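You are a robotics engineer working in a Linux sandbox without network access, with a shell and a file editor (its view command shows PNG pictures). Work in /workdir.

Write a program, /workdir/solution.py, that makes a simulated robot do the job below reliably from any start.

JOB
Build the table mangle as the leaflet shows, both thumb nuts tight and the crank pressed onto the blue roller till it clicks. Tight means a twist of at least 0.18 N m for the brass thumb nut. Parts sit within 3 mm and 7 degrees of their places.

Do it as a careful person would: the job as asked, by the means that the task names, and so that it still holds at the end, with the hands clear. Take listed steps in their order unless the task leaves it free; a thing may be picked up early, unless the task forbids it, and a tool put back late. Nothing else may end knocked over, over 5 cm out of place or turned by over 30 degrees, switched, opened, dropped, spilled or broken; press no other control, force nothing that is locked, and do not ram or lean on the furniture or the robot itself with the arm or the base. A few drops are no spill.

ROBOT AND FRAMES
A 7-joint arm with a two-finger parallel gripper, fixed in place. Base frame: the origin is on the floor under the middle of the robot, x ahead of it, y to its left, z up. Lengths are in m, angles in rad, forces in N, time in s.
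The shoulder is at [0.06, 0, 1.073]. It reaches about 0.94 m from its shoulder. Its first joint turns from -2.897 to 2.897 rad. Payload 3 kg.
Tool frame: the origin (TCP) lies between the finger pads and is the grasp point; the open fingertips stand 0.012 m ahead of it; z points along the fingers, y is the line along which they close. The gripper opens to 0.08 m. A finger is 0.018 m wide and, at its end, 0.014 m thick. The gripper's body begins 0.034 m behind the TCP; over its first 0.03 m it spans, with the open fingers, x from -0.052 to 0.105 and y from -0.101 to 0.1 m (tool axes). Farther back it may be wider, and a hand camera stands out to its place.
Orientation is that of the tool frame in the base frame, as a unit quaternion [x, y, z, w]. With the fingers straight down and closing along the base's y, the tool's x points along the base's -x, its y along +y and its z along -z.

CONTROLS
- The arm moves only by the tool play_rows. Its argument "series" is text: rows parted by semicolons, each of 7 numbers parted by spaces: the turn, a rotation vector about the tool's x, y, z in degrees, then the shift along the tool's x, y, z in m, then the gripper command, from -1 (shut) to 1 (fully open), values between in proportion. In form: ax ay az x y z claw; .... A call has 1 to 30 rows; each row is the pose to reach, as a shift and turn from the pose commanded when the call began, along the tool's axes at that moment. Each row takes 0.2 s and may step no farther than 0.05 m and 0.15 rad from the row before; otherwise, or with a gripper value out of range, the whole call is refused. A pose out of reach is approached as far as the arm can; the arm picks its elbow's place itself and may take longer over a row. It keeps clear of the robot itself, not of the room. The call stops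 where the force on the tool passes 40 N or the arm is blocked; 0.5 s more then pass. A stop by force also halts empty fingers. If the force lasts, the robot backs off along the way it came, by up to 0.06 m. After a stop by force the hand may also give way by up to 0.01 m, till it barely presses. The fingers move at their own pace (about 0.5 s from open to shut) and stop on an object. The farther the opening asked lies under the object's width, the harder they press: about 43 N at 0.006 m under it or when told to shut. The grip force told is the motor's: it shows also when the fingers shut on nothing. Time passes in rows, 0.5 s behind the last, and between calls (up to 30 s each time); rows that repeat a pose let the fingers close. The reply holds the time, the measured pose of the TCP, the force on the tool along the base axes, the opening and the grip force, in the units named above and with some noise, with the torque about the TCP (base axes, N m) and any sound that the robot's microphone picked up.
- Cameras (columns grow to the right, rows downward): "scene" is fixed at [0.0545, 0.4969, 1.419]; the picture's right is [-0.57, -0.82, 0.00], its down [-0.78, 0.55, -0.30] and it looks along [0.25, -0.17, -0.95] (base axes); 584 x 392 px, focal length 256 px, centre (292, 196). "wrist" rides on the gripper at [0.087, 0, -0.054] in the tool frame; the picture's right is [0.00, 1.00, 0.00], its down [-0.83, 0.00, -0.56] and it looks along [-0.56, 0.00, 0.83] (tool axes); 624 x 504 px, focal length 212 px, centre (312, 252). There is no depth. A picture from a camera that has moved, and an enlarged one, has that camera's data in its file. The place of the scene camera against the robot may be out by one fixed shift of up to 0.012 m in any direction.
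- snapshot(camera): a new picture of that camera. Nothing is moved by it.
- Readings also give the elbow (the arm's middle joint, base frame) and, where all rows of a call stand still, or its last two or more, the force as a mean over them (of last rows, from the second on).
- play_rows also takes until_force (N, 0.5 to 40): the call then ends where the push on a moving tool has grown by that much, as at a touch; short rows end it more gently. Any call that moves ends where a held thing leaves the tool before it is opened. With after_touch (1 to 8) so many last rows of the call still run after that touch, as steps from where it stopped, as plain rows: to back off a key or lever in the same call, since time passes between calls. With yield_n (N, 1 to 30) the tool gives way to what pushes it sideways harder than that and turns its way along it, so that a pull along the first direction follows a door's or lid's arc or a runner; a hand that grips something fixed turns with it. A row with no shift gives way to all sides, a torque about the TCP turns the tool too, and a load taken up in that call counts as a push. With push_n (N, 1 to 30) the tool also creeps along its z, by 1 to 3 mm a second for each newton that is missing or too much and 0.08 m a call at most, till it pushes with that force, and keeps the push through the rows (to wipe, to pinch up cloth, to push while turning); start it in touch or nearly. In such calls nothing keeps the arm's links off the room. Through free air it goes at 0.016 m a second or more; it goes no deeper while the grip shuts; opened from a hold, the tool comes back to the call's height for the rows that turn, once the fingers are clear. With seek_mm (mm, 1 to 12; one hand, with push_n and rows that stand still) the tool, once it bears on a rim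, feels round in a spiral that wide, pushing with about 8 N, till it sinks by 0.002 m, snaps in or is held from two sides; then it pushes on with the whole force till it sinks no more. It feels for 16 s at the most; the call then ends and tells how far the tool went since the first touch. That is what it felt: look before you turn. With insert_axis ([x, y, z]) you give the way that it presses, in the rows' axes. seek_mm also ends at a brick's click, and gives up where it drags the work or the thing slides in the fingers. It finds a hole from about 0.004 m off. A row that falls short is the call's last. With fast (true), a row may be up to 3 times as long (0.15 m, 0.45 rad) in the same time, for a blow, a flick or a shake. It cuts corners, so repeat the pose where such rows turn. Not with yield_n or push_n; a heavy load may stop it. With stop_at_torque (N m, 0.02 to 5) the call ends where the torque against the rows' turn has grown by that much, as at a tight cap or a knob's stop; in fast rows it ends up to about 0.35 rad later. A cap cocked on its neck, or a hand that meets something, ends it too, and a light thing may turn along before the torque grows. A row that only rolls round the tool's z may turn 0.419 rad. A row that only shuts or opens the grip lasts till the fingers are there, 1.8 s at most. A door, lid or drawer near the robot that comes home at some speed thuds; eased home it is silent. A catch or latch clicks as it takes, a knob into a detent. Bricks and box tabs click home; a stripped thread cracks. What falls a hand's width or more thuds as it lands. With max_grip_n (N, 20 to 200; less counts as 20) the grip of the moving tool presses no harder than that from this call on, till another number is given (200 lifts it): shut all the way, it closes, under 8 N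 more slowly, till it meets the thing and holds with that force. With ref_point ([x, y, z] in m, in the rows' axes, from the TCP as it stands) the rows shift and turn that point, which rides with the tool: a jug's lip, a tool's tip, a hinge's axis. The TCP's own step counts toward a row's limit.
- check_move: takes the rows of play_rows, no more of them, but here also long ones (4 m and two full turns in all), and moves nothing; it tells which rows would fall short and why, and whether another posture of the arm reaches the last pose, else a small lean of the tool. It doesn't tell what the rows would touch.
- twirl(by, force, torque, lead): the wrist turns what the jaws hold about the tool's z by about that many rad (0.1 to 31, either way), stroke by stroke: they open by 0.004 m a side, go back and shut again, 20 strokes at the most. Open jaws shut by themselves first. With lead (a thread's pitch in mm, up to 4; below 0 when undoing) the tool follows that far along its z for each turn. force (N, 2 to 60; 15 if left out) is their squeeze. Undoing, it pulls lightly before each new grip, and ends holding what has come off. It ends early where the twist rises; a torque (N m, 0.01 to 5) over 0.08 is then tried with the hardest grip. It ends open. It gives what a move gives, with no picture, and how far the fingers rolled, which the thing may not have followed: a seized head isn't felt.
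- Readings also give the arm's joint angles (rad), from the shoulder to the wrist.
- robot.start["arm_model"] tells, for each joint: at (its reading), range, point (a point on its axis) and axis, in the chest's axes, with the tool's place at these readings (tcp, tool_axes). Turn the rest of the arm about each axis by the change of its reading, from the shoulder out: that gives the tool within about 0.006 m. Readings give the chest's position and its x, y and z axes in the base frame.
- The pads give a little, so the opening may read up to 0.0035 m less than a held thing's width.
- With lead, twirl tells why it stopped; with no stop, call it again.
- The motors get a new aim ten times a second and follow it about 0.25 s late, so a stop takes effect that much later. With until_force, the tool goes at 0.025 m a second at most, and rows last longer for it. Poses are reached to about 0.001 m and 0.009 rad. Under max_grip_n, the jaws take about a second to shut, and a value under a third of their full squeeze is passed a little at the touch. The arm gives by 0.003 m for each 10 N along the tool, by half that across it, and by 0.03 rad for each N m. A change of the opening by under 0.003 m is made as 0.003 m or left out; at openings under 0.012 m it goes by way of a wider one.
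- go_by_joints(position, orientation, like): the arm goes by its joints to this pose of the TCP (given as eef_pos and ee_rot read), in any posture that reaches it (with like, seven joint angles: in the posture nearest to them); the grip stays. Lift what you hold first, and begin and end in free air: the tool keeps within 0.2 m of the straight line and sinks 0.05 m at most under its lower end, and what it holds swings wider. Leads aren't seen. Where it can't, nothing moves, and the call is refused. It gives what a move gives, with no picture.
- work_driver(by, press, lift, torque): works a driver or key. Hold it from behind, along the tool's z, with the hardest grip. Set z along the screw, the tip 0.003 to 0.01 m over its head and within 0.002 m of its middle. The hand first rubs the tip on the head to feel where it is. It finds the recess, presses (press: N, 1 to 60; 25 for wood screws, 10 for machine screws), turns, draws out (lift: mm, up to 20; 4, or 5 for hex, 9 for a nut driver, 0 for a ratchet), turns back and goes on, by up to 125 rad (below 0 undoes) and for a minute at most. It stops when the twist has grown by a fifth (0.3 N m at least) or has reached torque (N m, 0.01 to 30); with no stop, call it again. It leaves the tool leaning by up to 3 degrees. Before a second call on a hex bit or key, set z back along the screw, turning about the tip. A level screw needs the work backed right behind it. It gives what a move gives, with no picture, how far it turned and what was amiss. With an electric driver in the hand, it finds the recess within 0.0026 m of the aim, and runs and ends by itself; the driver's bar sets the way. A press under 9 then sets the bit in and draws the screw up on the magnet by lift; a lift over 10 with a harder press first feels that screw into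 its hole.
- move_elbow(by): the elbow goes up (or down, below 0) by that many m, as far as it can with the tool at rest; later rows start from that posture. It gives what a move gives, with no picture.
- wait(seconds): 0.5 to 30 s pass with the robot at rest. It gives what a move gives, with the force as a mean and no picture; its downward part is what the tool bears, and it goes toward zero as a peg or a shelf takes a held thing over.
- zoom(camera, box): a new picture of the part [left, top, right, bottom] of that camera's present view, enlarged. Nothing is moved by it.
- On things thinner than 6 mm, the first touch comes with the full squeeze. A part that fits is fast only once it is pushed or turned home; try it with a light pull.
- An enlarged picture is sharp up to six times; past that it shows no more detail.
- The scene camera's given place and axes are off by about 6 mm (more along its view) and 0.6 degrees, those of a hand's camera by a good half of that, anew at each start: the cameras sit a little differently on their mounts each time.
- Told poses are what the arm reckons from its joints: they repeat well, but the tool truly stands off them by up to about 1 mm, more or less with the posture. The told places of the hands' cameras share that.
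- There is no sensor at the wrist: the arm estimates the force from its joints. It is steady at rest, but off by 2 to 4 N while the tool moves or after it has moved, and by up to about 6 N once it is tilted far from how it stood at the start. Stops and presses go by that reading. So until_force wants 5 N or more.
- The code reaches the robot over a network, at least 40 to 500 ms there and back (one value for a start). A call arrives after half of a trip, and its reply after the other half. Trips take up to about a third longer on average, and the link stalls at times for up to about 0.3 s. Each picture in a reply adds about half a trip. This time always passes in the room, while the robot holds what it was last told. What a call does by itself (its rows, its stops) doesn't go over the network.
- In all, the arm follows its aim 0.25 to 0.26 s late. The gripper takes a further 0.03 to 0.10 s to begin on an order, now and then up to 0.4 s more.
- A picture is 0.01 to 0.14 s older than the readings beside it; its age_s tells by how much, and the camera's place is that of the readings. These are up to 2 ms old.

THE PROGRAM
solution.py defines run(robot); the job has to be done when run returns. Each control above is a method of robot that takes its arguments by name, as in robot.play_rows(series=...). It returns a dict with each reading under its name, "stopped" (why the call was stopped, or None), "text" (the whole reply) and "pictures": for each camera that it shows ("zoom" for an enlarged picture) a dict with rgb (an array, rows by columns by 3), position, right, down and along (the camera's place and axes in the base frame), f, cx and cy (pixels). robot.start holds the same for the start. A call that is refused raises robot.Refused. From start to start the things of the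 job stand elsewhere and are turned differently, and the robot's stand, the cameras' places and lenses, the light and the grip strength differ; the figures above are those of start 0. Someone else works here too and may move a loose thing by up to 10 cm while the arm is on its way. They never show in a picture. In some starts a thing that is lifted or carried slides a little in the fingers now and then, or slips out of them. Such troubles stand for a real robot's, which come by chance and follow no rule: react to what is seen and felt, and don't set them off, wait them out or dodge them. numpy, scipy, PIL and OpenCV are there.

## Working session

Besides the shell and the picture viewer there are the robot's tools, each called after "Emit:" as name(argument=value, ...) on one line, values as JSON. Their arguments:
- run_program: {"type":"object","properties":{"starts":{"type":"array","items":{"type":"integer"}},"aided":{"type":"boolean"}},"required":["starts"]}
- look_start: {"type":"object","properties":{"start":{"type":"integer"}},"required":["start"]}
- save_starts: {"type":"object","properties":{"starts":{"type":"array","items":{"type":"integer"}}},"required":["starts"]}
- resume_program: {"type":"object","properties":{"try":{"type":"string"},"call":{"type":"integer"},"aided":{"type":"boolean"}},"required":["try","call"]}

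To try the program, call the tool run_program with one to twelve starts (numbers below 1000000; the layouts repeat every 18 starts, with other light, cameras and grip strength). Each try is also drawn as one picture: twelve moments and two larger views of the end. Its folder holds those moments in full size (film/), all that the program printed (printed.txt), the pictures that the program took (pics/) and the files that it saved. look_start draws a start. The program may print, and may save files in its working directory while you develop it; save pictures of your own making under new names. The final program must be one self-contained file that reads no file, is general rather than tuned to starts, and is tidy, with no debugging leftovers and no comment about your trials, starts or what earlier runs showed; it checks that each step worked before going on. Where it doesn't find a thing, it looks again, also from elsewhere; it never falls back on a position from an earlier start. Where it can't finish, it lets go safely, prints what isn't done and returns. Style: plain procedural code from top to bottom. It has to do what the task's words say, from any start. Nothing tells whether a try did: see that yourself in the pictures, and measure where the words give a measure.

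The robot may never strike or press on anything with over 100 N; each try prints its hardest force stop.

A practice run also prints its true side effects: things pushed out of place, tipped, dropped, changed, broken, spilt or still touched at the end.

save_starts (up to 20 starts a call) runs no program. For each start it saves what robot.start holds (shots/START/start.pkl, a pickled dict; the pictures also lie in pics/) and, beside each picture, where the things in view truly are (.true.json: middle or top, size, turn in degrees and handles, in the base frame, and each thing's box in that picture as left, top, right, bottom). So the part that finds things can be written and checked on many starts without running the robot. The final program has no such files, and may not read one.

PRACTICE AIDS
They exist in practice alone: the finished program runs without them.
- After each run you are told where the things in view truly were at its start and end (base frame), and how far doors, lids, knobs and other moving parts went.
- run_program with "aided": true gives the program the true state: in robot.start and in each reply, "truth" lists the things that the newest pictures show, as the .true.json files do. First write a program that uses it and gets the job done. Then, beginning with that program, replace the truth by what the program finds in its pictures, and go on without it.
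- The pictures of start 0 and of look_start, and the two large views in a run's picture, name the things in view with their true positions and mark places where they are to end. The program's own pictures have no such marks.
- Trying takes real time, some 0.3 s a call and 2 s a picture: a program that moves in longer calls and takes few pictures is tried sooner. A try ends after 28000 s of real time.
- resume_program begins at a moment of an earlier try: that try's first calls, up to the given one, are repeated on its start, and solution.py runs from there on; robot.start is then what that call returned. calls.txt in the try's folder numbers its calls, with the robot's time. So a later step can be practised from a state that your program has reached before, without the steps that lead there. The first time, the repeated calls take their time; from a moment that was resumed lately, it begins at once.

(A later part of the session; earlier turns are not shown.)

```bash
cd /workdir; cat src/00_head.py src/10_geom.py src/15_parts.py
```

```text
"""Builds the table mangle step by step, as its leaflet shows."""

from functools import cache
from itertools import chain, product
from types import SimpleNamespace

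import cv2
import numpy as np
from scipy.cluster.vq import kmeans2
from scipy.ndimage import median_filter
from scipy.optimize import least_squares
from scipy.spatial import ConvexHull
from scipy.spatial.transform import Rotation

state = SimpleNamespace()


class Trouble(Exception):
    """A step did not go as it should."""


class Part:
    """A part of the mangle and its pose."""

    def __init__(self, name, T):
        self.name, self.T = name, T

# ---------------------------------------------------------------- poses

X, Y, Z = np.eye(3)
MM = 0.001


def unit(v):
    return v / (np.linalg.norm(v, axis=-1, keepdims=True) + 1e-12)


def pose(p=(0, 0, 0), R=np.eye(3)):
    T = np.eye(4)
    T[:3, :3], T[:3, 3] = R, p
    return T


def shift(x=0, y=0, z=0):
    """A translation given in millimetres."""
    return pose(np.array([x, y, z]) * MM)


def turn(axis, degrees):
    return pose(R=Rotation.from_rotvec(unit(np.asarray(axis, float)) * np.radians(degrees)).as_matrix())


def inv(T):
    return pose(-T[:3, :3].T @ T[:3, 3], T[:3, :3].T)


def apply(T, points):
    return np.asarray(points) @ T[:3, :3].T + T[:3, 3]


def rotvec(R):
    return Rotation.from_matrix(R[:3, :3]).as_rotvec()


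def nudge(T, d):
    """T shifted by d[:3] and turned about its own origin by d[3:], both along the base axes."""
    return pose(T[:3, 3] + d[:3], Rotation.from_rotvec(d[3:]).as_matrix() @ T[:3, :3])


def gap(A, B):
    """The nudge that takes B to A."""
    return np.r_[A[:3, 3] - B[:3, 3], rotvec(A[:3, :3] @ B[:3, :3].T)]


def distance(A, B):
    """How far two poses lie apart, in millimetres and degrees."""
    d = gap(A, B)
    return np.linalg.norm(d[:3]) / MM, np.degrees(np.linalg.norm(d[3:]))


def raised(T, mm):
    return shift(z=mm) @ T


def heading(v):
    return np.degrees(np.arctan2(v[1], v[0]))


def tilt_of(v):
    """Degrees between a direction and straight up."""
    return np.degrees(np.arccos(np.clip(unit(v)[2], -1, 1)))


# ---------------------------------------------------------------- shapes: unions of convex solids, given in millimetres

def box(xs, ys, zs):
    return np.array([(x, y, z) for x in xs for y in ys for z in zs], float)


def prism(axis, span, outline):
    """An outline in the two other coordinates, drawn out along an axis."""
    return np.array([np.insert(np.array(p, float), axis, s) for s in span for p in outline])


def lathe(axis, centre, profile, sides=36, phase=0.0):
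    """A profile of (place along the axis, radius) turned about an axis through centre."""
    a = phase + np.arange(sides) * 2 * np.pi / sides
    ring = np.c_[np.cos(a), np.sin(a)]
    return np.vstack([np.insert(centre + r * ring, axis, s, axis=1) for s, r in profile])


def both(solid, mirror):
    return [solid, solid * mirror]


def hull_of(points):
    """The planes of a convex solid, and its edges with the normals on their two sides."""
    hull = ConvexHull(points)
    eq = hull.equations
    planes = eq[np.unique(np.round(eq / [1, 1, 1, MM], 3) + 0.0, axis=0, return_index=True)[1]]
    edges = []
    for i, corners in enumerate(hull.simplices):
        for k, j in enumerate(hull.neighbors[i]):
            if j > i and eq[i, :3] @ eq[j, :3] < 0.9999:
                edges.append((*points[np.delete(corners, k)], eq[i, :3], eq[j, :3]))
    return planes, edges


def depth_in(shape, points):
    """Per point, how deep it lies in the shape; below zero it lies outside."""
    planes = shape["planes"]
    return -np.maximum.reduceat(points @ planes[:, :3].T + planes[:, 3], shape["first"], axis=1).min(1)


def make_shape(solids, step, holes=()):
    """Solids and hole rims (centre, normal, radius) as planes, and as points sampled along the edges."""
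    solids = [s * MM for s in solids]
    hulls = [hull_of(s) for s in solids]
    shape = {"solids": solids, "corners": np.vstack(solids), "planes": np.vstack([h[0] for h in hulls]),
             "first": np.cumsum([0] + [len(h[0]) for h in hulls[:-1]])}
    rows, owed = [], 0.5
    for a, b, n1, n2 in [e for h in hulls for e in h[1]]:
        owed += np.linalg.norm(b - a) / (step * MM)
        count = int(owed)
        owed -= count
        rows += [np.r_[a + (b - a) * (k + 0.5) / count, unit(b - a), n1, n2] for k in range(count)]
    p, along, n1, n2 = np.array(rows).reshape(-1, 4, 3).transpose(1, 0, 2)
    cos = (n1 * n2).sum(1, keepdims=True)
    out1, out2 = unit(n1 - cos * n2), unit(n2 - cos * n1)
    beyond1, beyond2, outside = (depth_in(shape, p + 0.3 * MM * d) > 0
                                 for d in (out1 - 0.1 * n2, out2 - 0.1 * n1, unit(n1 + n2)))
    real = (~beyond1 & ~beyond2 & ~outside) | (outside & (beyond1 ^ beyond2))
    rows = np.array(rows)[real]
    sharp = (cos[:, 0] < 0.85)[real]
    for centre, normal, radius in holes:
        u = unit(np.cross(normal, [0.3, 0.5, 0.8]))
        a = np.linspace(0, 2 * np.pi, max(12, int(2 * np.pi * radius / step)), endpoint=False)[:, None]
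        spoke = np.cos(a) * u + np.sin(a) * np.cross(normal, u)
        face = np.tile(normal, (len(a), 2))
        rows = np.vstack([rows, np.hstack([(centre + radius * spoke) * MM, np.cross(normal, spoke), face])])
        sharp = np.r_[sharp, np.ones(len(a), bool)]
    span = np.array([shape["corners"].min(0), shape["corners"].max(0)])
    shape.update(p=rows[:, :3], along=rows[:, 3:6], n1=rows[:, 6:9], n2=rows[:, 9:], sharp=sharp, span=span,
                 box=box(*span.T), skin=np.vstack([rows[::max(1, int(3 / step)), :3], shape["corners"]]))
    return shape


def filling_of(shape):
    """A few hundred points spread through a shape."""
    points = np.random.default_rng(0).uniform(*shape["span"], (4000, 3))
    return points[depth_in(shape, points) > 0.7 * MM][:400]


def trimmed(shape, keep):
    """The shape with only those edge points for which keep(x, y, z, direction) holds."""
    kept = keep(*shape["p"].T / MM, np.abs(shape["along"]).argmax(1))
    return {**shape, **{key: shape[key][kept] for key in ("p", "along", "n1", "n2", "sharp")}}


def hidden_by(shape, points, eye, grow=-0.05 * MM):
    """Per point, whether the shape stands between it and the eye (all in the shape's frame)."""
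    planes = shape["planes"]
    start = points @ planes[:, :3].T + (planes[:, 3] - grow)
    rate = (planes[:, :3] @ eye + planes[:, 3] - grow) - start
    t = -start / np.where(np.abs(rate) < 1e-12, 1e-12, rate)
    enter = np.maximum.reduceat(np.where(rate < 0, t, 0), shape["first"], axis=1)
    leave = np.minimum.reduceat(np.where(rate >= 0, t, 1), shape["first"], axis=1)
    return (np.maximum(enter, 0) < np.minimum(leave, 1)).any(1)


def hidden(points, eye, screens):
    """Per point, whether any of the screens, given as (shape, pose), stands between it and the eye."""
    behind = [hidden_by(shape, apply(inv(T), points), apply(inv(T), eye), 0.3 * MM) for shape, T in screens]
    return np.any([np.zeros(len(points), bool), *behind], axis=0)


def seen_edges(shape, T, eye, screens=()):
    """Which edge points show from the eye; screens are other (shape, pose) that may stand in the way."""
    local = apply(inv(T), eye)
    ray = local - shape["p"]
    front1, front2 = (ray * shape["n1"]).sum(1) > 0, (ray * shape["n2"]).sum(1) > 0
    index = np.flatnonzero(np.where(shape["sharp"], front1 | front2, front1 ^ front2))
    index = index[~hidden_by(shape, shape["p"][index], local)]
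    return index[~hidden(apply(T, shape["p"][index]), eye, screens)]

# ---------------------------------------------------------------- the mangle's parts and the hand, in millimetres
# The frame's x runs along the rollers toward the crank, its y away from the feed shelf, its z up from the work board.

FLIP_X, FLIP_Y, HALF_TURN = np.array([-1, 1, 1]), np.array([1, -1, 1]), np.array([-1, -1, 1])
ENDS = -1, 1
UPRIGHT_X = 100
STUD_Y = 20
STUD_TOP = 158
POST_TOP = 134
BASE_SPAN = np.array([(-118, 118), (-68, 50)])
BASE_HEIGHT = 12


def frame_solids():
    base = np.vstack([box(*BASE_SPAN, (0, 10.5)), box(*BASE_SPAN + [1.5, -1.5], (BASE_HEIGHT,))])
    post = prism(0, (94.1, 105.9), [(7.45, 30), (27.9, 30), (27.9, 110), (12.1, 110), (7.45, 104.5)])
    half = [box((94.1, 105.9), (-27.9, 27.9), (12, 30)), *both(post, FLIP_Y),
            *both(box((94.1, 105.9), (12.1, 27.9), (110, POST_TOP)), FLIP_Y),
            lathe(2, (UPRIGHT_X, -STUD_Y), [(POST_TOP, 2.95), (STUD_TOP - 1, 2.95), (STUD_TOP, 2)], 20),
            box((-60, 60), (29.3, 33), (12, 16.2))]
    pins = both(lathe(2, (65, -52), [(12, 3.95), (28.5, 3.95), (29.5, 3)], 20), FLIP_X)
    return [base] + half + [s * HALF_TURN for s in half] + pins


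def holder_solids():
    """The pegs and chocks on the work board."""
    pegs = [lathe(2, at, [(0, r), (16, r)], 8, np.pi / 8) for *at, r in (
        (-230, -62.5, 4.8), (-170, -62.5, 4.8), (-325, -222.5, 4.3), (-195, -222.5, 4.3), (270, -182.5, 5.4))]
    chocks = [box((x - 2.6, x + 2.6), (-144.5, -120.5), (0, 4)) for x in (-361.3, -338.7, -301.3, -278.7)]
    cradles = [box((x - 6.5, x + 6.5), (y - 22, y + 22), (0, 8)) for x in (255, 375) for y in (-62, 13)]
    return pegs + chocks + cradles + [box((324, 334), (-195, -170), (0, 16))]


def bearing_solids():
    flange = prism(1, (-13.9, 13.9), [(6.9, 14), (11.5, 14), (11.5, 0), (8.3, 0), (6.9, 1.5)])
    return both(flange, FLIP_X) + [box((-6.9, 6.9), (-6.95, 6.95), (0, 14))]


def roller_solids(right_end):
    return [lathe(0, (0, 0), [(-85.4, 17), (-83.4, 19), (83.4, 19), (85.4, 17)]),
            lathe(0, (0, 0), [(-116, 6.2), (-115.3, 6.9), (right_end - 0.7, 6.9), (right_end, 6.2)], 24)]


def gutter_shape():
    """The gutter's long walls mirror the board, so of these only the foot and the outline of the rim count."""
    side = prism(0, (-92, 92), [(24.2, 4.3), (27.9, 4.3), (27.9, 14), (24.8, 14)])
    end = prism(1, (-27.9, 27.9), [(88.3, 4.3), (92, 4.3), (92, 14), (89.9, 14)])
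    shape = make_shape([box((-92, 92), (-27.9, 27.9), (0, 4.3)), *both(side, FLIP_Y), *both(end, FLIP_X)], 3)
    shape["sharp"] = (shape["p"][:, 2] < 8 * MM) | (np.abs(shape["p"][:, 0]) > 91.5 * MM)
    return trimmed(shape, lambda x, y, z, axis: (axis == 1) | (axis == 0) & (z > 1))


def hand_solids(opening):
    y = opening / 2
    tip = [(s * (4.1 + 4.7 * np.cos(a)), 7.3 + 4.7 * np.sin(a)) for s in (1, -1) for a in np.radians(range(0, 91, 18))]
    outline = [(-8.8, -5.7), (8.8, -5.7)] + tip
    knee = prism(0, (-10.5, 10.5), [(y + 8, -5.7), (y + 15, -5.7), (y + 26, -22), (y + 26, -34), (y + 11, -34)])
    pads = both(prism(1, (y, y + 9.4), outline), FLIP_Y)
    return pads, both(prism(1, (y, y + 14.3), outline), FLIP_Y) + both(knee, FLIP_Y)


FRAME = make_shape(frame_solids(), 3)
ROUGH_FRAME = make_shape(frame_solids(), 14)
HOLDERS = make_shape(holder_solids(), 3)
BOARD_SPAN = np.array([(-410, 470), (-282.5, 57.5)])
BOARD_HEIGHT = 9
BOARD = make_shape([box(*BOARD_SPAN, (-BOARD_HEIGHT, 0))], 8)
TABLE = make_shape([box((-900, 900), (-330, 600), (-60, -BOARD_HEIGHT))], 20)
WALLS = [make_shape([box(xs, (-1200, 600), (-60, 900))], 300) for xs in ((-660, -560), (580, 680))]
BASKETS = make_shape([box((350, 620), (125, 400), (-9, 90)), box((-580, -340), (165, 460), (-9, 50))], 20)
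LEAFLET = make_shape([prism(0, (-210, 210), [(0, 0), (140, 265), (143, 263), (4, 0)])], 8)
LEAFLET_STAND = make_shape([prism(0, (-214, 214), [(-4, 0), (138, 269), (194, 269), (194, 0)])], 20)
PALM = make_shape([
    np.vstack([box((-19.5, 19.5), (-96, 96), (-34,)), box((-21, 21), (-103, 103), (-42, -110)),
               box((-32, 32), (-15, 15), (-95, -110))]),
    box((-52, -31), (-17, 17), (-85, -48)),
    prism(1, (-14, 14), [(100, -50), (117, -72), (95, -88), (77, -66)]),
    prism(1, (-5, 5), [(85, -70), (90, -82), (30, -108), (25, -96)]),
    lathe(2, (0, 0), [(-108, 46), (-260, 46)], 10),
    box((-66, 0), (-95, 0), (-145, -110)), box((-10, 10), (40, 110), (-132, -90))], 5)
BODY = make_shape([PALM["solids"][0] / MM], 20)
CAMERA = pose([0.0864, 0, -0.0537], Rotation.from_matrix(
    [[0, -0.8268, -0.5624], [1, 0, 0], [0, -0.5624, 0.8268]]).as_matrix())

SHAPES = {
    "gutter": gutter_shape(),
    "brass bearing": make_shape(bearing_solids() + both(prism(0, (-6.7, 6.7), [(2, 14), (6.9, 14), (6.9, 15.8)]),
                                                        FLIP_Y), 1.2),
    "plain roller": make_shape(roller_solids(116), 2.5),
    "blue roller": make_shape(roller_solids(124.4) + [lathe(0, (0, 0), [(124.4, 5.4), (138.4, 5.4), (139.4, 4.4)], 24)],
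                              2.5),
    "black bearing": trimmed(make_shape(bearing_solids() + [lathe(2, (0, 0), [(14, 4.5), (22.8, 4.5), (24, 3.3)], 24)],
                                        1.2), lambda x, y, z, axis: (z > 0.1) | (np.abs(x) > 6.9)),
    "spring": make_shape([lathe(2, (0, 0), [(0, 7.6), (1.2, 8.5), (22.8, 8.5), (24, 7.6)], 24)], 1.2,
                         [((0, 0, 24), Z, 6.2), ((0, 0, 0), -Z, 6.2)]),
    "top bar": make_shape([box((-112, 112), (-29, 29), (0, 7.8)),
                           prism(1, (-6.7, 6.7), [(-56.8, 7.8), (56.8, 7.8), (40, 25.9), (-40, 25.9)])], 2.5,
                          [((s * UPRIGHT_X, -s * STUD_Y, z), n, 3.7) for s in (1, -1) for z, n in ((7.8, Z), (0, -Z))]),
    "thumb nut": make_shape([lathe(2, (0, 0), [(5, 13), (16, 13)], 12), lathe(2, (0, 0), [(0, 8), (5, 8)], 24)], 1.2,
                            [((0, 0, 16), Z, 3.25), ((0, 0, 0), -Z, 3.25)]),
    "feed shelf": make_shape([box((-84.9, 84.9), (-21.9, 21.9), (49.8, 55.9)),
                              *both(lathe(2, (65, 0), [(0, 8), (49.8, 8)], 24), FLIP_X)], 2.5),
    "crank": make_shape([lathe(0, (0, 0), [(0, 11), (16, 11)], 24),
                         prism(0, (16, 21.8), [(-10.5, -10.6), (-10.5, 10.6), (67, -7.9), (67, 7.9)]),
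                         lathe(0, (58, 0), [(21.8, 6), (32, 9.1), (58, 9.5), (64, 6)], 24)], 1.5,
                        [((0, 0, 0), -X, 5.7)]),
}
for part_shape in SHAPES.values():
    part_shape["filling"] = filling_of(part_shape)
COIL_OUTLINE = make_shape([lathe(2, (0, 0), [(-0.4, 7), (1.8, 9), (22.2, 9), (24.4, 7)], 24)], 1.2)
COIL_OUTLINE["sharp"][:] = False
TOP_COIL = make_shape([lathe(2, (0, 0), [(20, 7), (21, 8.5)])], 0.7)
```

```bash
cd /workdir; cat src/20_kin.py src/30_move.py src/40_see.py src/45_frame.py
```

```text
# ---------------------------------------------------------------- the arm's kinematics

def arm_chain(q):
    """Tool poses, joint axes and points on them in the base frame, for rows of joint angles."""
    q = np.atleast_2d(q)
    arm = state.arm
    R, p = np.tile(np.eye(3), (len(q), 1, 1)), np.tile(arm["chest"], (len(q), 1))
    axes, points = [], []
    for j in range(7):
        axes.append(R @ arm["axis"][j])
        points.append(R @ arm["point"][j] + p)
        K = np.cross(np.eye(3), unit(arm["axis"][j]))
        a = (q[:, j] - arm["at"][j])[:, None, None]
        R = R @ (np.eye(3) + np.sin(a) * K + (1 - np.cos(a)) * (K @ K))
        p = points[-1] - R @ arm["point"][j]
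    T = np.tile(np.eye(4), (len(q), 1, 1))
    T[:, :3, :3], T[:, :3, 3] = R @ arm["tool_axes"].T, R @ arm["tcp"] + p
    return T, np.stack(axes, 1), np.stack(points, 1)


def solve_joints(goals, seeds, rounds=25, elbow=0.0):
    """Joint angles near the seeds for tool poses; also how far (rad) they stay from the joints' limits, which is
    below zero for a pose out of reach. The third joint moves as freely as elbow says."""
    goals = np.reshape(goals, (-1, 4, 4))
    q = np.array(np.broadcast_to(seeds, (len(goals), 7)), float)
    freedom = np.array([1, 1, elbow, 1, 1, 1, 1])[:, None]
    for _ in range(rounds):
        T, axes, points = arm_chain(q)
        spin = Rotation.from_matrix(goals[:, :3, :3] @ T[:, :3, :3].transpose(0, 2, 1)).as_rotvec()
        miss = np.c_[goals[:, :3, 3] - T[:, :3, 3], 0.3 * spin]
        J = np.concatenate([np.cross(axes, T[:, None, :3, 3] - points), 0.3 * axes], 2) * freedom
        step = np.linalg.solve(J @ J.transpose(0, 2, 1) + 2e-4 * np.eye(7), J @ miss[..., None])[..., 0]
        q += step * np.minimum(1, 0.5 / (np.abs(step).max(1, keepdims=True) + 1e-9))
        q[:, 3] = np.maximum(q[:, 3], 0.5)
    return q, np.where(np.linalg.norm(miss, axis=1) < 2 * MM, 1, -1)


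def joint_margin(q):
    low, high = state.arm["range"].T
    return np.minimum(np.minimum(q - low, high - q).min(-1), q[..., 3] - 0.55)


def elbow_up(goals, wrist_roll=0):
    """Joint angles with the elbow up for tool poses, and their margins to the limits."""
    goals = np.reshape(goals, (-1, 4, 4))
    wrist = goals[:, :3, 3] - 0.2 * goals[:, :3, 2] - state.shoulder
    seeds = np.tile([0, 0.4, 0, 2.0, wrist_roll, 0.75, 0], (len(goals), 1))
    seeds[:, 0] = np.arctan2(wrist[:, 1], wrist[:, 0])
    seeds[:, 6] = seeds[:, 0] - np.arctan2(-goals[:, 0, 1], goals[:, 1, 1]) - wrist_roll
    q, reached = solve_joints(goals, seeds)
    middle = state.arm["range"][6].mean()
    q[:, 6] = (q[:, 6] - middle + np.pi) % (2 * np.pi) + middle - np.pi
    return q, np.minimum(reached, joint_margin(q))


def reach_margins(goals):
    """The margins for tool poses; where the tool leans far, the wrist may be rolled over to either side."""
    goals = np.reshape(goals, (-1, 4, 4))
    q, margins = elbow_up(goals)
    for roll in (-2, 2) if (goals[:, 2, 2] > -0.6).any() else ():
        margins = np.maximum(margins, elbow_up(goals, roll)[1])
    return q, margins


def track(path, q, enough=-np.inf):
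    """Follows tool poses with the least motion of the joints, while the margin is enough; gives the last angles
    and the least margin."""
    least = 1
    for goal in path:
        (q,), (reached,) = solve_joints(goal, q, 4, 1)
        least = min(least, reached, joint_margin(q))
        if least <= enough:
            break
    return q, least


def follows(path, q, margin):
    return track(path, q, margin)[1] > margin

# ---------------------------------------------------------------- moving

FULL_OPENING = 80


def note(reply):
    """Keeps the readings of a reply."""
    state.reply = reply
    state.tool = pose(reply["eef_pos"], Rotation.from_quat(reply["ee_rot"]).as_matrix())
    state.joints = np.array(reply["joint angles"])
    state.width = reply["grip_width"] / MM
    state.force = np.array(reply["ft_force"])
    state.heard += reply["text"].partition("heard:")[2].partition("\n")[0]
    return reply


def line(A, B, step, degrees=7.5):
    """Poses from A (left out) to B, at most step millimetres and so many degrees apart."""
    mm, angle = distance(A, B)
    count = int(np.ceil(max(mm / step, angle / degrees) - 1e-3))
    return [nudge(A, gap(B, A) * k / count) for k in range(1, count + 1)]


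def series(path):
    claw = np.clip(2 * state.opening / FULL_OPENING - 1, -1, 1)
    rows = [inv(state.aim) @ T for T in path]
    return ";".join(" ".join("%.5f" % v for v in (*np.degrees(rotvec(T)), *T[:3, 3], claw)) for T in rows)


def check_hold(reply):
    if state.held and (state.width < min(3, state.held.width / 4) or "left the tool" in reply["text"]):
        state.slipped, state.held = Part(state.held.name, state.tool @ state.held.T), None
        raise Trouble("the %s has slipped out of the fingers" % state.slipped.name)


def play(path, **options):
    """Runs the tool through the poses and tells whether it got to the end."""
    for first in range(0, len(path), 22):
        part = path[first:first + 22]
        reply = note(state.robot.play_rows(series=series(part), **options))
        short = "out of reach" in reply["text"]
        state.aim = state.tool if reply["stopped"] or short or "push_n" in options else part[-1]
        check_hold(reply)
        if reply["stopped"] or short:
            return False
    return True


def move(*goals, step=45):
    """Goes through free air in straight lines."""
    path = []
    for goal in goals:
        path += line(path[-1] if path else state.aim, goal, step)
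    follow(path)


def follow(path):
    if not play(path + path[-1:]):
        raise Trouble("a move was cut short: %s" % (state.reply["stopped"] or "out of reach"))
    mm, degrees = distance(state.tool, state.aim)
    if mm > 2 or degrees > 0.8:
        state.aim = state.tool


def ease_to(goal):
    """Brings the tool's reading right to a place close by, making up for the arm's friction."""
    for _ in range(4):
        miss = (goal - state.tool)[:3, 3]
        if np.linalg.norm(miss) > 0.25 * MM:
            move(pose(miss) @ state.aim)


def set_opening(mm, **options):
    state.opening = mm
    play([state.aim], **options)


def at_height(T, z):
    return pose([T[0, 3], T[1, 3], z], T[:3, :3])


def crossings(start, goal):
    """The two straight ways between two poses, turning about the vertical one way and the other; the shorter first."""
    spin = (heading(goal[:, 1]) - heading(start[:, 1]) + 180) % 360 - 180
    for spin in spin, spin - np.copysign(360, spin):
        unspun = goal @ pose(R=goal[:3, :3].T) @ turn(Z, -spin) @ pose(R=goal[:3, :3])
        mm, degrees = distance(start, unspun)
        count = int(np.ceil(max(mm / 45, np.hypot(spin, degrees) / 7.8, 1)))
        steps = [(nudge(start, gap(unspun, start) * t), t * spin) for t in np.arange(1, count + 1) / count]
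        yield [nudge(T, np.r_[0, 0, 0, 0, 0, np.radians(angle)]) for T, angle in steps]


def wrenched():
    """Whether the hand is turned out of its pose, as by a long part that has caught with its end."""
    return distance(state.tool, state.aim)[1] > 1.4


def creep(goal, way, force, stride):
    """Goes slowly along a way to a pose till the push grows by so much, making up for the arm's own errors
    after each stride. Gives the millimetres that were left."""
    total = (goal - state.aim)[:3, 3] @ way / MM
    stops = [total, *np.linspace(total - min(5, total), 0, 1 + int(np.ceil((total - 5) / stride)))]
    if stride > total:
        stops = [total, 0]
    bias = np.zeros(3)
    for first, last in zip(stops, stops[1:]):
        start, end = (pose(-way * back * MM) @ goal for back in (first, last))
        if not play(line(pose(bias) @ start, pose(bias) @ end, 4), until_force=force):
            state.aim = pose(bias + way * ((state.tool - start)[:3, 3] @ way)) @ start
            break
        if wrenched():
            break
        miss = (end - state.tool)[:3, 3]
        bias = np.clip(bias + 0.6 * (miss - way * (miss @ way)), -2 * MM, 2 * MM)
    left = (goal - state.tool)[:3, 3] @ way / MM
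    log('feel %.1f left %.1f F' % (total, left), state.force.round(1), state.reply['stopped'] and state.reply['stopped'][:40], g6(inv(state.frame) @ state.tool, inv(state.frame) @ goal))  # dev
    return left


def feel(goal, way, force, stride=12):
    """Creeps to a pose. The force reading wavers, so a stop on the way counts only where it comes again."""
    left = np.inf
    for _ in range(3):
        before, left = left, creep(goal, way, force, stride)
        if left < 2 or before - left < 1.5 or wrenched():
            break
    return left

# ---------------------------------------------------------------- pictures, and fitting shapes to their edges

WRIST_SIZE = np.array([624, 504])


@cache
def hand_shapes(opening):
    pads, fingers = hand_solids(opening)
    return make_shape(pads, 0.8), make_shape(fingers, 2.5)


def as_view(picture):
    """A picture with its camera's pose; for the hand's camera that is set right by the measured mount."""
    axes = Rotation.from_matrix(np.c_[picture["right"], picture["down"], picture["along"]]).as_matrix()
    told = pose(picture["position"], axes)
    tool = told @ inv(CAMERA)
    pads, fingers = hand_shapes(round(state.width, 1))
    return SimpleNamespace(rgb=picture["rgb"], soft=cv2.GaussianBlur(picture["rgb"].astype(np.float32), (0, 0), 0.8),
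                           told=told, camera=told @ state.mount, tool=tool, f=picture["f"], pads=pads,
                           centre=np.array([picture["cx"], picture["cy"]]), screens=[(fingers, tool), (BODY, tool)])


def project(view, points):
    Q = apply(inv(view.camera), points)
    return Q[..., :2] / np.maximum(Q[..., 2:], 0.01) * view.f + view.centre


def rays_to_height(view, pixels, z):
    """Where the pixels' rays meet the level z."""
    flat = (np.asarray(pixels) - view.centre) / view.f
    ray = np.concatenate([flat, np.ones_like(flat[..., :1])], -1) @ view.camera[:3, :3].T
    return view.camera[:3, 3] + ray * (z - view.camera[2, 3]) / np.minimum(ray[..., 2:], -0.02)


def sample(image, pixels):
    at = (pixels - 0.5).astype(np.float32)
    return cv2.remap(image, at[..., 0], at[..., 1], cv2.INTER_LINEAR, borderMode=cv2.BORDER_REPLICATE)


def inside(view, pixels, border=4):
    return ((pixels > border) & (pixels < np.array(view.rgb.shape[1::-1]) - border)).all(-1)


def photo(points, margin=8):
    """A picture of the hand's camera, enlarged so that it just holds the points and a margin in millimetres."""
    Q = apply(inv(state.tool @ CAMERA @ state.mount), np.reshape(points, (-1, 3)))
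    scale = state.focal / np.maximum(Q[:, 2:], 0.03)
    pixels = Q[:, :2] * scale + WRIST_SIZE / 2
    low = np.clip((pixels - margin * MM * scale).min(0), 0, WRIST_SIZE)
    high = np.clip((pixels + margin * MM * scale).max(0), 0, WRIST_SIZE)
    half = WRIST_SIZE / 2 * np.clip(((high - low) / WRIST_SIZE).max(), 1 / 6, 0.95)
    middle = np.clip((low + high) / 2, half, WRIST_SIZE - half)
    reply = state.robot.zoom(camera="wrist", box=[int(round(v)) for v in (*(middle - half), *(middle + half))])
    return as_view(reply["pictures"]["zoom"])


def edge_points(shape, T, view, screens):
    """The shape's edge points that show: in the camera's frame, in pixels, and their normals in the picture."""
    index = seen_edges(shape, T, view.camera[:3, 3], screens)
    to_camera = inv(view.camera) @ T
    Q = apply(to_camera, shape["p"][index])
    flat = Q[:, :2] / np.maximum(Q[:, 2:], 0.01)
    along = shape["along"][index] @ to_camera[:3, :3].T
    normal = unit(along[:, :2] - flat * along[:, 2:])[:, ::-1] * [-1, 1]
    pixels = flat * view.f + view.centre
    keep = inside(view, pixels) & (Q[:, 2] > 0.02)
    return Q[keep], pixels[keep], normal[keep]


def nearest_edges(view, pixels, normal, reach):
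    """How many pixels along its normal each point lies from a picture edge, and that edge's contrast."""
    steps = np.arange(-reach - 2, reach + 3)
    across = pixels[:, None] + steps[None, :, None] * normal[:, None]
    sideways = normal[:, None, ::-1] * [-1, 1]
    profile = sum(sample(view.soft, across + k * sideways) for k in (-2, 0, 2)) / 3
    slope = np.linalg.norm(profile[:, 2:] - profile[:, :-2], axis=2) / 2
    before, here, after = slope[:, :-2], slope[:, 1:-1], slope[:, 2:]
    contrast = ((here >= before) & (here > after)) * here / (profile[:, 2:-2].mean(2) + 25)
    best = (np.minimum(contrast, 0.15) * np.exp(-0.5 * (steps[2:-2] / (0.6 * reach)) ** 2)).argmax(1)
    pick = np.arange(len(best)), best
    between = 0.5 * (before - after)[pick] / np.minimum((before - 2 * here + after)[pick], -1e-6)
    return steps[2:-2][best] + np.clip(between, -0.5, 0.5), contrast[pick]


def trust(mm, degrees, axes=np.eye(3)):
    """The weight of a belief about a pose that holds to so many millimetres and degrees along the axes."""
    spread = np.r_[np.broadcast_to(mm, 3) * MM, np.radians(np.broadcast_to(degrees, 3))]
    both_axes = np.kron(np.eye(2), axes[:3, :3])
    return both_axes @ np.diag(spread ** -2.0) @ both_axes.T


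def fit(shape, T, views, belief, reaches=(3, 2, 1.5, 1, 0.7, 0.5), screens=(), anchor=None):
    """Draws a shape onto the edges in the views, searching so many millimetres round it in turn.
    Gives the pose, the share of the shape's edge points that lie on a picture edge, and the pose's weight."""
    anchor = T if anchor is None else anchor
    for reach_mm in reaches:
        H, b, hits = np.zeros((6, 6)), np.zeros(6), [np.zeros(5)]
        for view in views:
            Q, pixels, normal = edge_points(shape, T, view, [*view.screens, *screens])
            if len(Q) < 5:
                continue
            per_mm = view.f * MM / np.median(Q[:, 2])
            reach = max(3, int(reach_mm * per_mm))
            offset, contrast = nearest_edges(view, pixels, normal, reach)
            rate = np.c_[normal, -(normal * Q[:, :2]).sum(1) / Q[:, 2]] * (view.f / Q[:, 2:]) @ view.camera[:3, :3].T
            J = np.c_[rate, np.cross(apply(view.camera, Q) - T[:3, 3], rate)]
            weight = np.clip((contrast - 0.01) / 0.04, 0, 1) / (1 + (offset / (0.4 * reach)) ** 2) / 4
            H += J.T @ (J * weight[:, None])
            b += J.T @ (weight * offset)
            hits.append(np.clip((contrast - 0.015) / 0.03, 0, 1) * (np.abs(offset) < max(1.3, 0.4 * per_mm)))
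        T = nudge(T, np.linalg.solve(H + belief, b + belief @ gap(anchor, T)))
    return T, np.concatenate(hits).mean(), H


def best_fit(shape, guesses, views, belief, reaches, screens=()):
    return max((fit(shape, T, views, belief, reaches, screens) for T in guesses), key=lambda result: result[1])


def silhouette(view, shape, T):
    mask = np.zeros(view.rgb.shape[:2], np.uint8)
    for solid in shape["solids"]:
        pixels = np.clip(project(view, apply(T, solid)) - 0.5, -4000, 4000)
        cv2.fillConvexPoly(mask, cv2.convexHull(np.int32(pixels * 8)), 1, shift=3)
    return mask


def edge_maps(view, shrink):
    """For eight directions of an edge's normal, how surely one lies at each pixel of the shrunk picture."""
    small = cv2.resize(view.rgb.astype(np.float32), None, fx=1 / shrink, fy=1 / shrink, interpolation=cv2.INTER_AREA)
    small = cv2.GaussianBlur(small, (0, 0), 0.8)
    down, right = np.gradient(small, axis=(0, 1))
    a = np.arange(8)[:, None, None, None] * np.pi / 8
    slope = np.linalg.norm(np.cos(a) * right + np.sin(a) * down, axis=3)
    return np.clip((slope / (small.mean(2) + 25) - 0.02) / 0.08, 0, 1) * (slope / (slope.max(0) + 1e-6)) ** 6


def search(shape, guesses, view, cell, window, keep, tint=None):
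    """Slides each guess over the picture, in steps of cell and by up to window millimetres; gives the best few as
    (score, pose). With a tint, the pixels of the right colour, the shape's first solid has to lie on those."""
    middle, body = shape["corners"].mean(0), shape["solids"][0]
    core = 0.3 * body.mean(0) + 0.7 * body[::1 + len(body) // 12]
    if not guesses:
        return []
    per_mm = view.f * MM / np.median([apply(inv(view.camera) @ T, middle)[2] for T in guesses[::7]])
    shrink = max(1, cell * per_mm)
    reach = int(window * per_mm / shrink) + 1
    maps = edge_maps(view, shrink)
    tint = np.ones_like(maps[0]) if tint is None else cv2.resize(np.float32(tint), maps.shape[:0:-1])
    maps = np.pad([*maps, tint], ((0, 0), (reach + 1,) * 2, (reach + 1,) * 2)).astype(np.float32)
    slides = np.mgrid[-reach:reach + 1, -reach:reach + 1].reshape(2, -1).T

    def slid(layers, pixels):
        column, row = (pixels / shrink).astype(int).T + reach + 1
        at = np.ravel_multi_index((layers, row, column), maps.shape, mode="clip")
        return maps.take(at[:, None] + slides @ [1, maps.shape[2]], mode="clip").mean(0)

    found = []
    for T in guesses:
        _, pixels, normal = edge_points(shape, T, view, ())
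        if len(pixels) < 20:
            continue
        some = np.linspace(0, len(pixels) - 1, min(len(pixels), 90)).astype(int)
        direction = np.round(np.arctan2(normal[some, 1], normal[some, 0]) * 8 / np.pi).astype(int) % 8
        scores = slid(direction, pixels[some]) * (0.2 + 0.8 * slid(8, project(view, apply(T, core))))
        centre = apply(T, middle)
        moved = rays_to_height(view, project(view, centre) + slides[scores.argmax()] * shrink, centre[2])
        found.append((scores.max(), pose(moved - centre) @ T))
    return sorted(found, key=lambda item: -item[0])[:keep]

# ---------------------------------------------------------------- finding the frame and measuring the camera's mount

def red_patches(view, size):
    """The pixels that have the frame's red all round them."""
    r, g, b = np.moveaxis(view.soft + 8, -1, 0)
    red = (r > 1.55 * g) & (np.abs(g - b) < 0.3 * (r - g))
    return cv2.erode(red.astype(np.uint8), np.ones((size, size), np.uint8)) > 0


def bench_heading(pictures):
    """In which direction from the shoulder the red parts lie, going by the first pictures."""
    points = [state.tool[:3, 3]]
    for view in map(as_view, pictures.values()):
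        pixels = np.argwhere(red_patches(view, 3))[:, ::-1]
        points += list(rays_to_height(view, pixels, state.shoulder[2] - 0.32))
    return np.mean(np.percentile([heading(point - state.shoulder) for point in points], (2, 70)))


def frame_guesses(view):
    """Poses that the frame may have, going by the largest red patches in a view from well above it."""
    rows, columns = np.nonzero(red_patches(view, 13))
    cells, counts = np.unique(np.c_[columns, rows] // 36, axis=0, return_counts=True)
    seeds = (cells[np.argsort(-counts)[:8]] + 0.5) * 36
    return [pose(rays_to_height(view, seed, view.camera[2, 3] - depth)) @ turn(Z, yaw)
            for seed in seeds for depth in (0.41, 0.45, 0.49) for yaw in range(0, 360, 8)]


def adjust_mount(frame_fits, pad_fits):
    """Sets the camera's mount and the frame's pose so that all the fits, each a (view, pose, weight), agree."""
    terms = []
    for fits, doubt in (frame_fits, trust(0.5, 0.08)), (pad_fits, trust(0.1, 0.5)):
        for view, T, H in fits:
            weight = np.linalg.inv(np.linalg.inv(H + trust(50, 20)) + np.linalg.inv(doubt))
            terms.append((view, inv(view.camera) @ T, np.linalg.cholesky(weight).T, fits is pad_fits))

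    def misses(d):
        mount, frame = nudge(np.eye(4), d[:6]), nudge(state.frame, d[6:])
        rows = [root @ gap(view.told @ mount @ seen, view.tool if pads else frame) for view, seen, root, pads in terms]
        return np.concatenate(rows + [np.sqrt(trust(4, 0.5)) @ d[:6], frame[:2, 2] / np.radians(0.02)])

    d = least_squares(misses, np.zeros(12), x_scale=MM).x
    state.mount, state.frame = nudge(np.eye(4), d[:6]), nudge(state.frame, d[6:])
    return misses(d)


def calibrate(frame_views, pad_views):
    """Measures the mount from views of the frame and of the finger pads; gives the worst share of edges found."""
    frame_fits, pad_fits = [], []
    for wide in True, True, True, False, False:
        shares = []
        for fits, views in (frame_fits, frame_views), (pad_fits, pad_views):
            fits.clear()
            for view in views:
                view.camera = view.told @ state.mount
                if views is frame_views:
                    shape, middle, offsets = FRAME, state.frame, box((-4, 4), (-4, 4), (0,))
                    belief, reaches = trust(10, 2), (8, 6, 4, 3, 2, 1.5, 1)[0 if wide else 4:]
                else:
                    view.screens = []
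                    shape, middle, offsets = view.pads, view.tool, box((-3, 3), (-2, 0, 2), range(-8, 9, 2))
                    belief, reaches = trust(3, 0.5), (2, 1.5, 1, 0.7, 0.5, 0.3)[0 if wide else 3:]
                guesses = [middle] + [middle @ shift(*offset) for offset in offsets if wide]
                T, share, H = best_fit(shape, guesses, [view], belief, reaches)
                fits.append((view, T, H))
                shares.append(share)
            misses = adjust_mount(frame_fits, pad_fits)
        log('calibrated', np.round(shares, 2), 'chi %.0f' % (misses ** 2).sum(), g6(state.mount, np.eye(4))) if not wide else None  # dev
    return min(shares)
```

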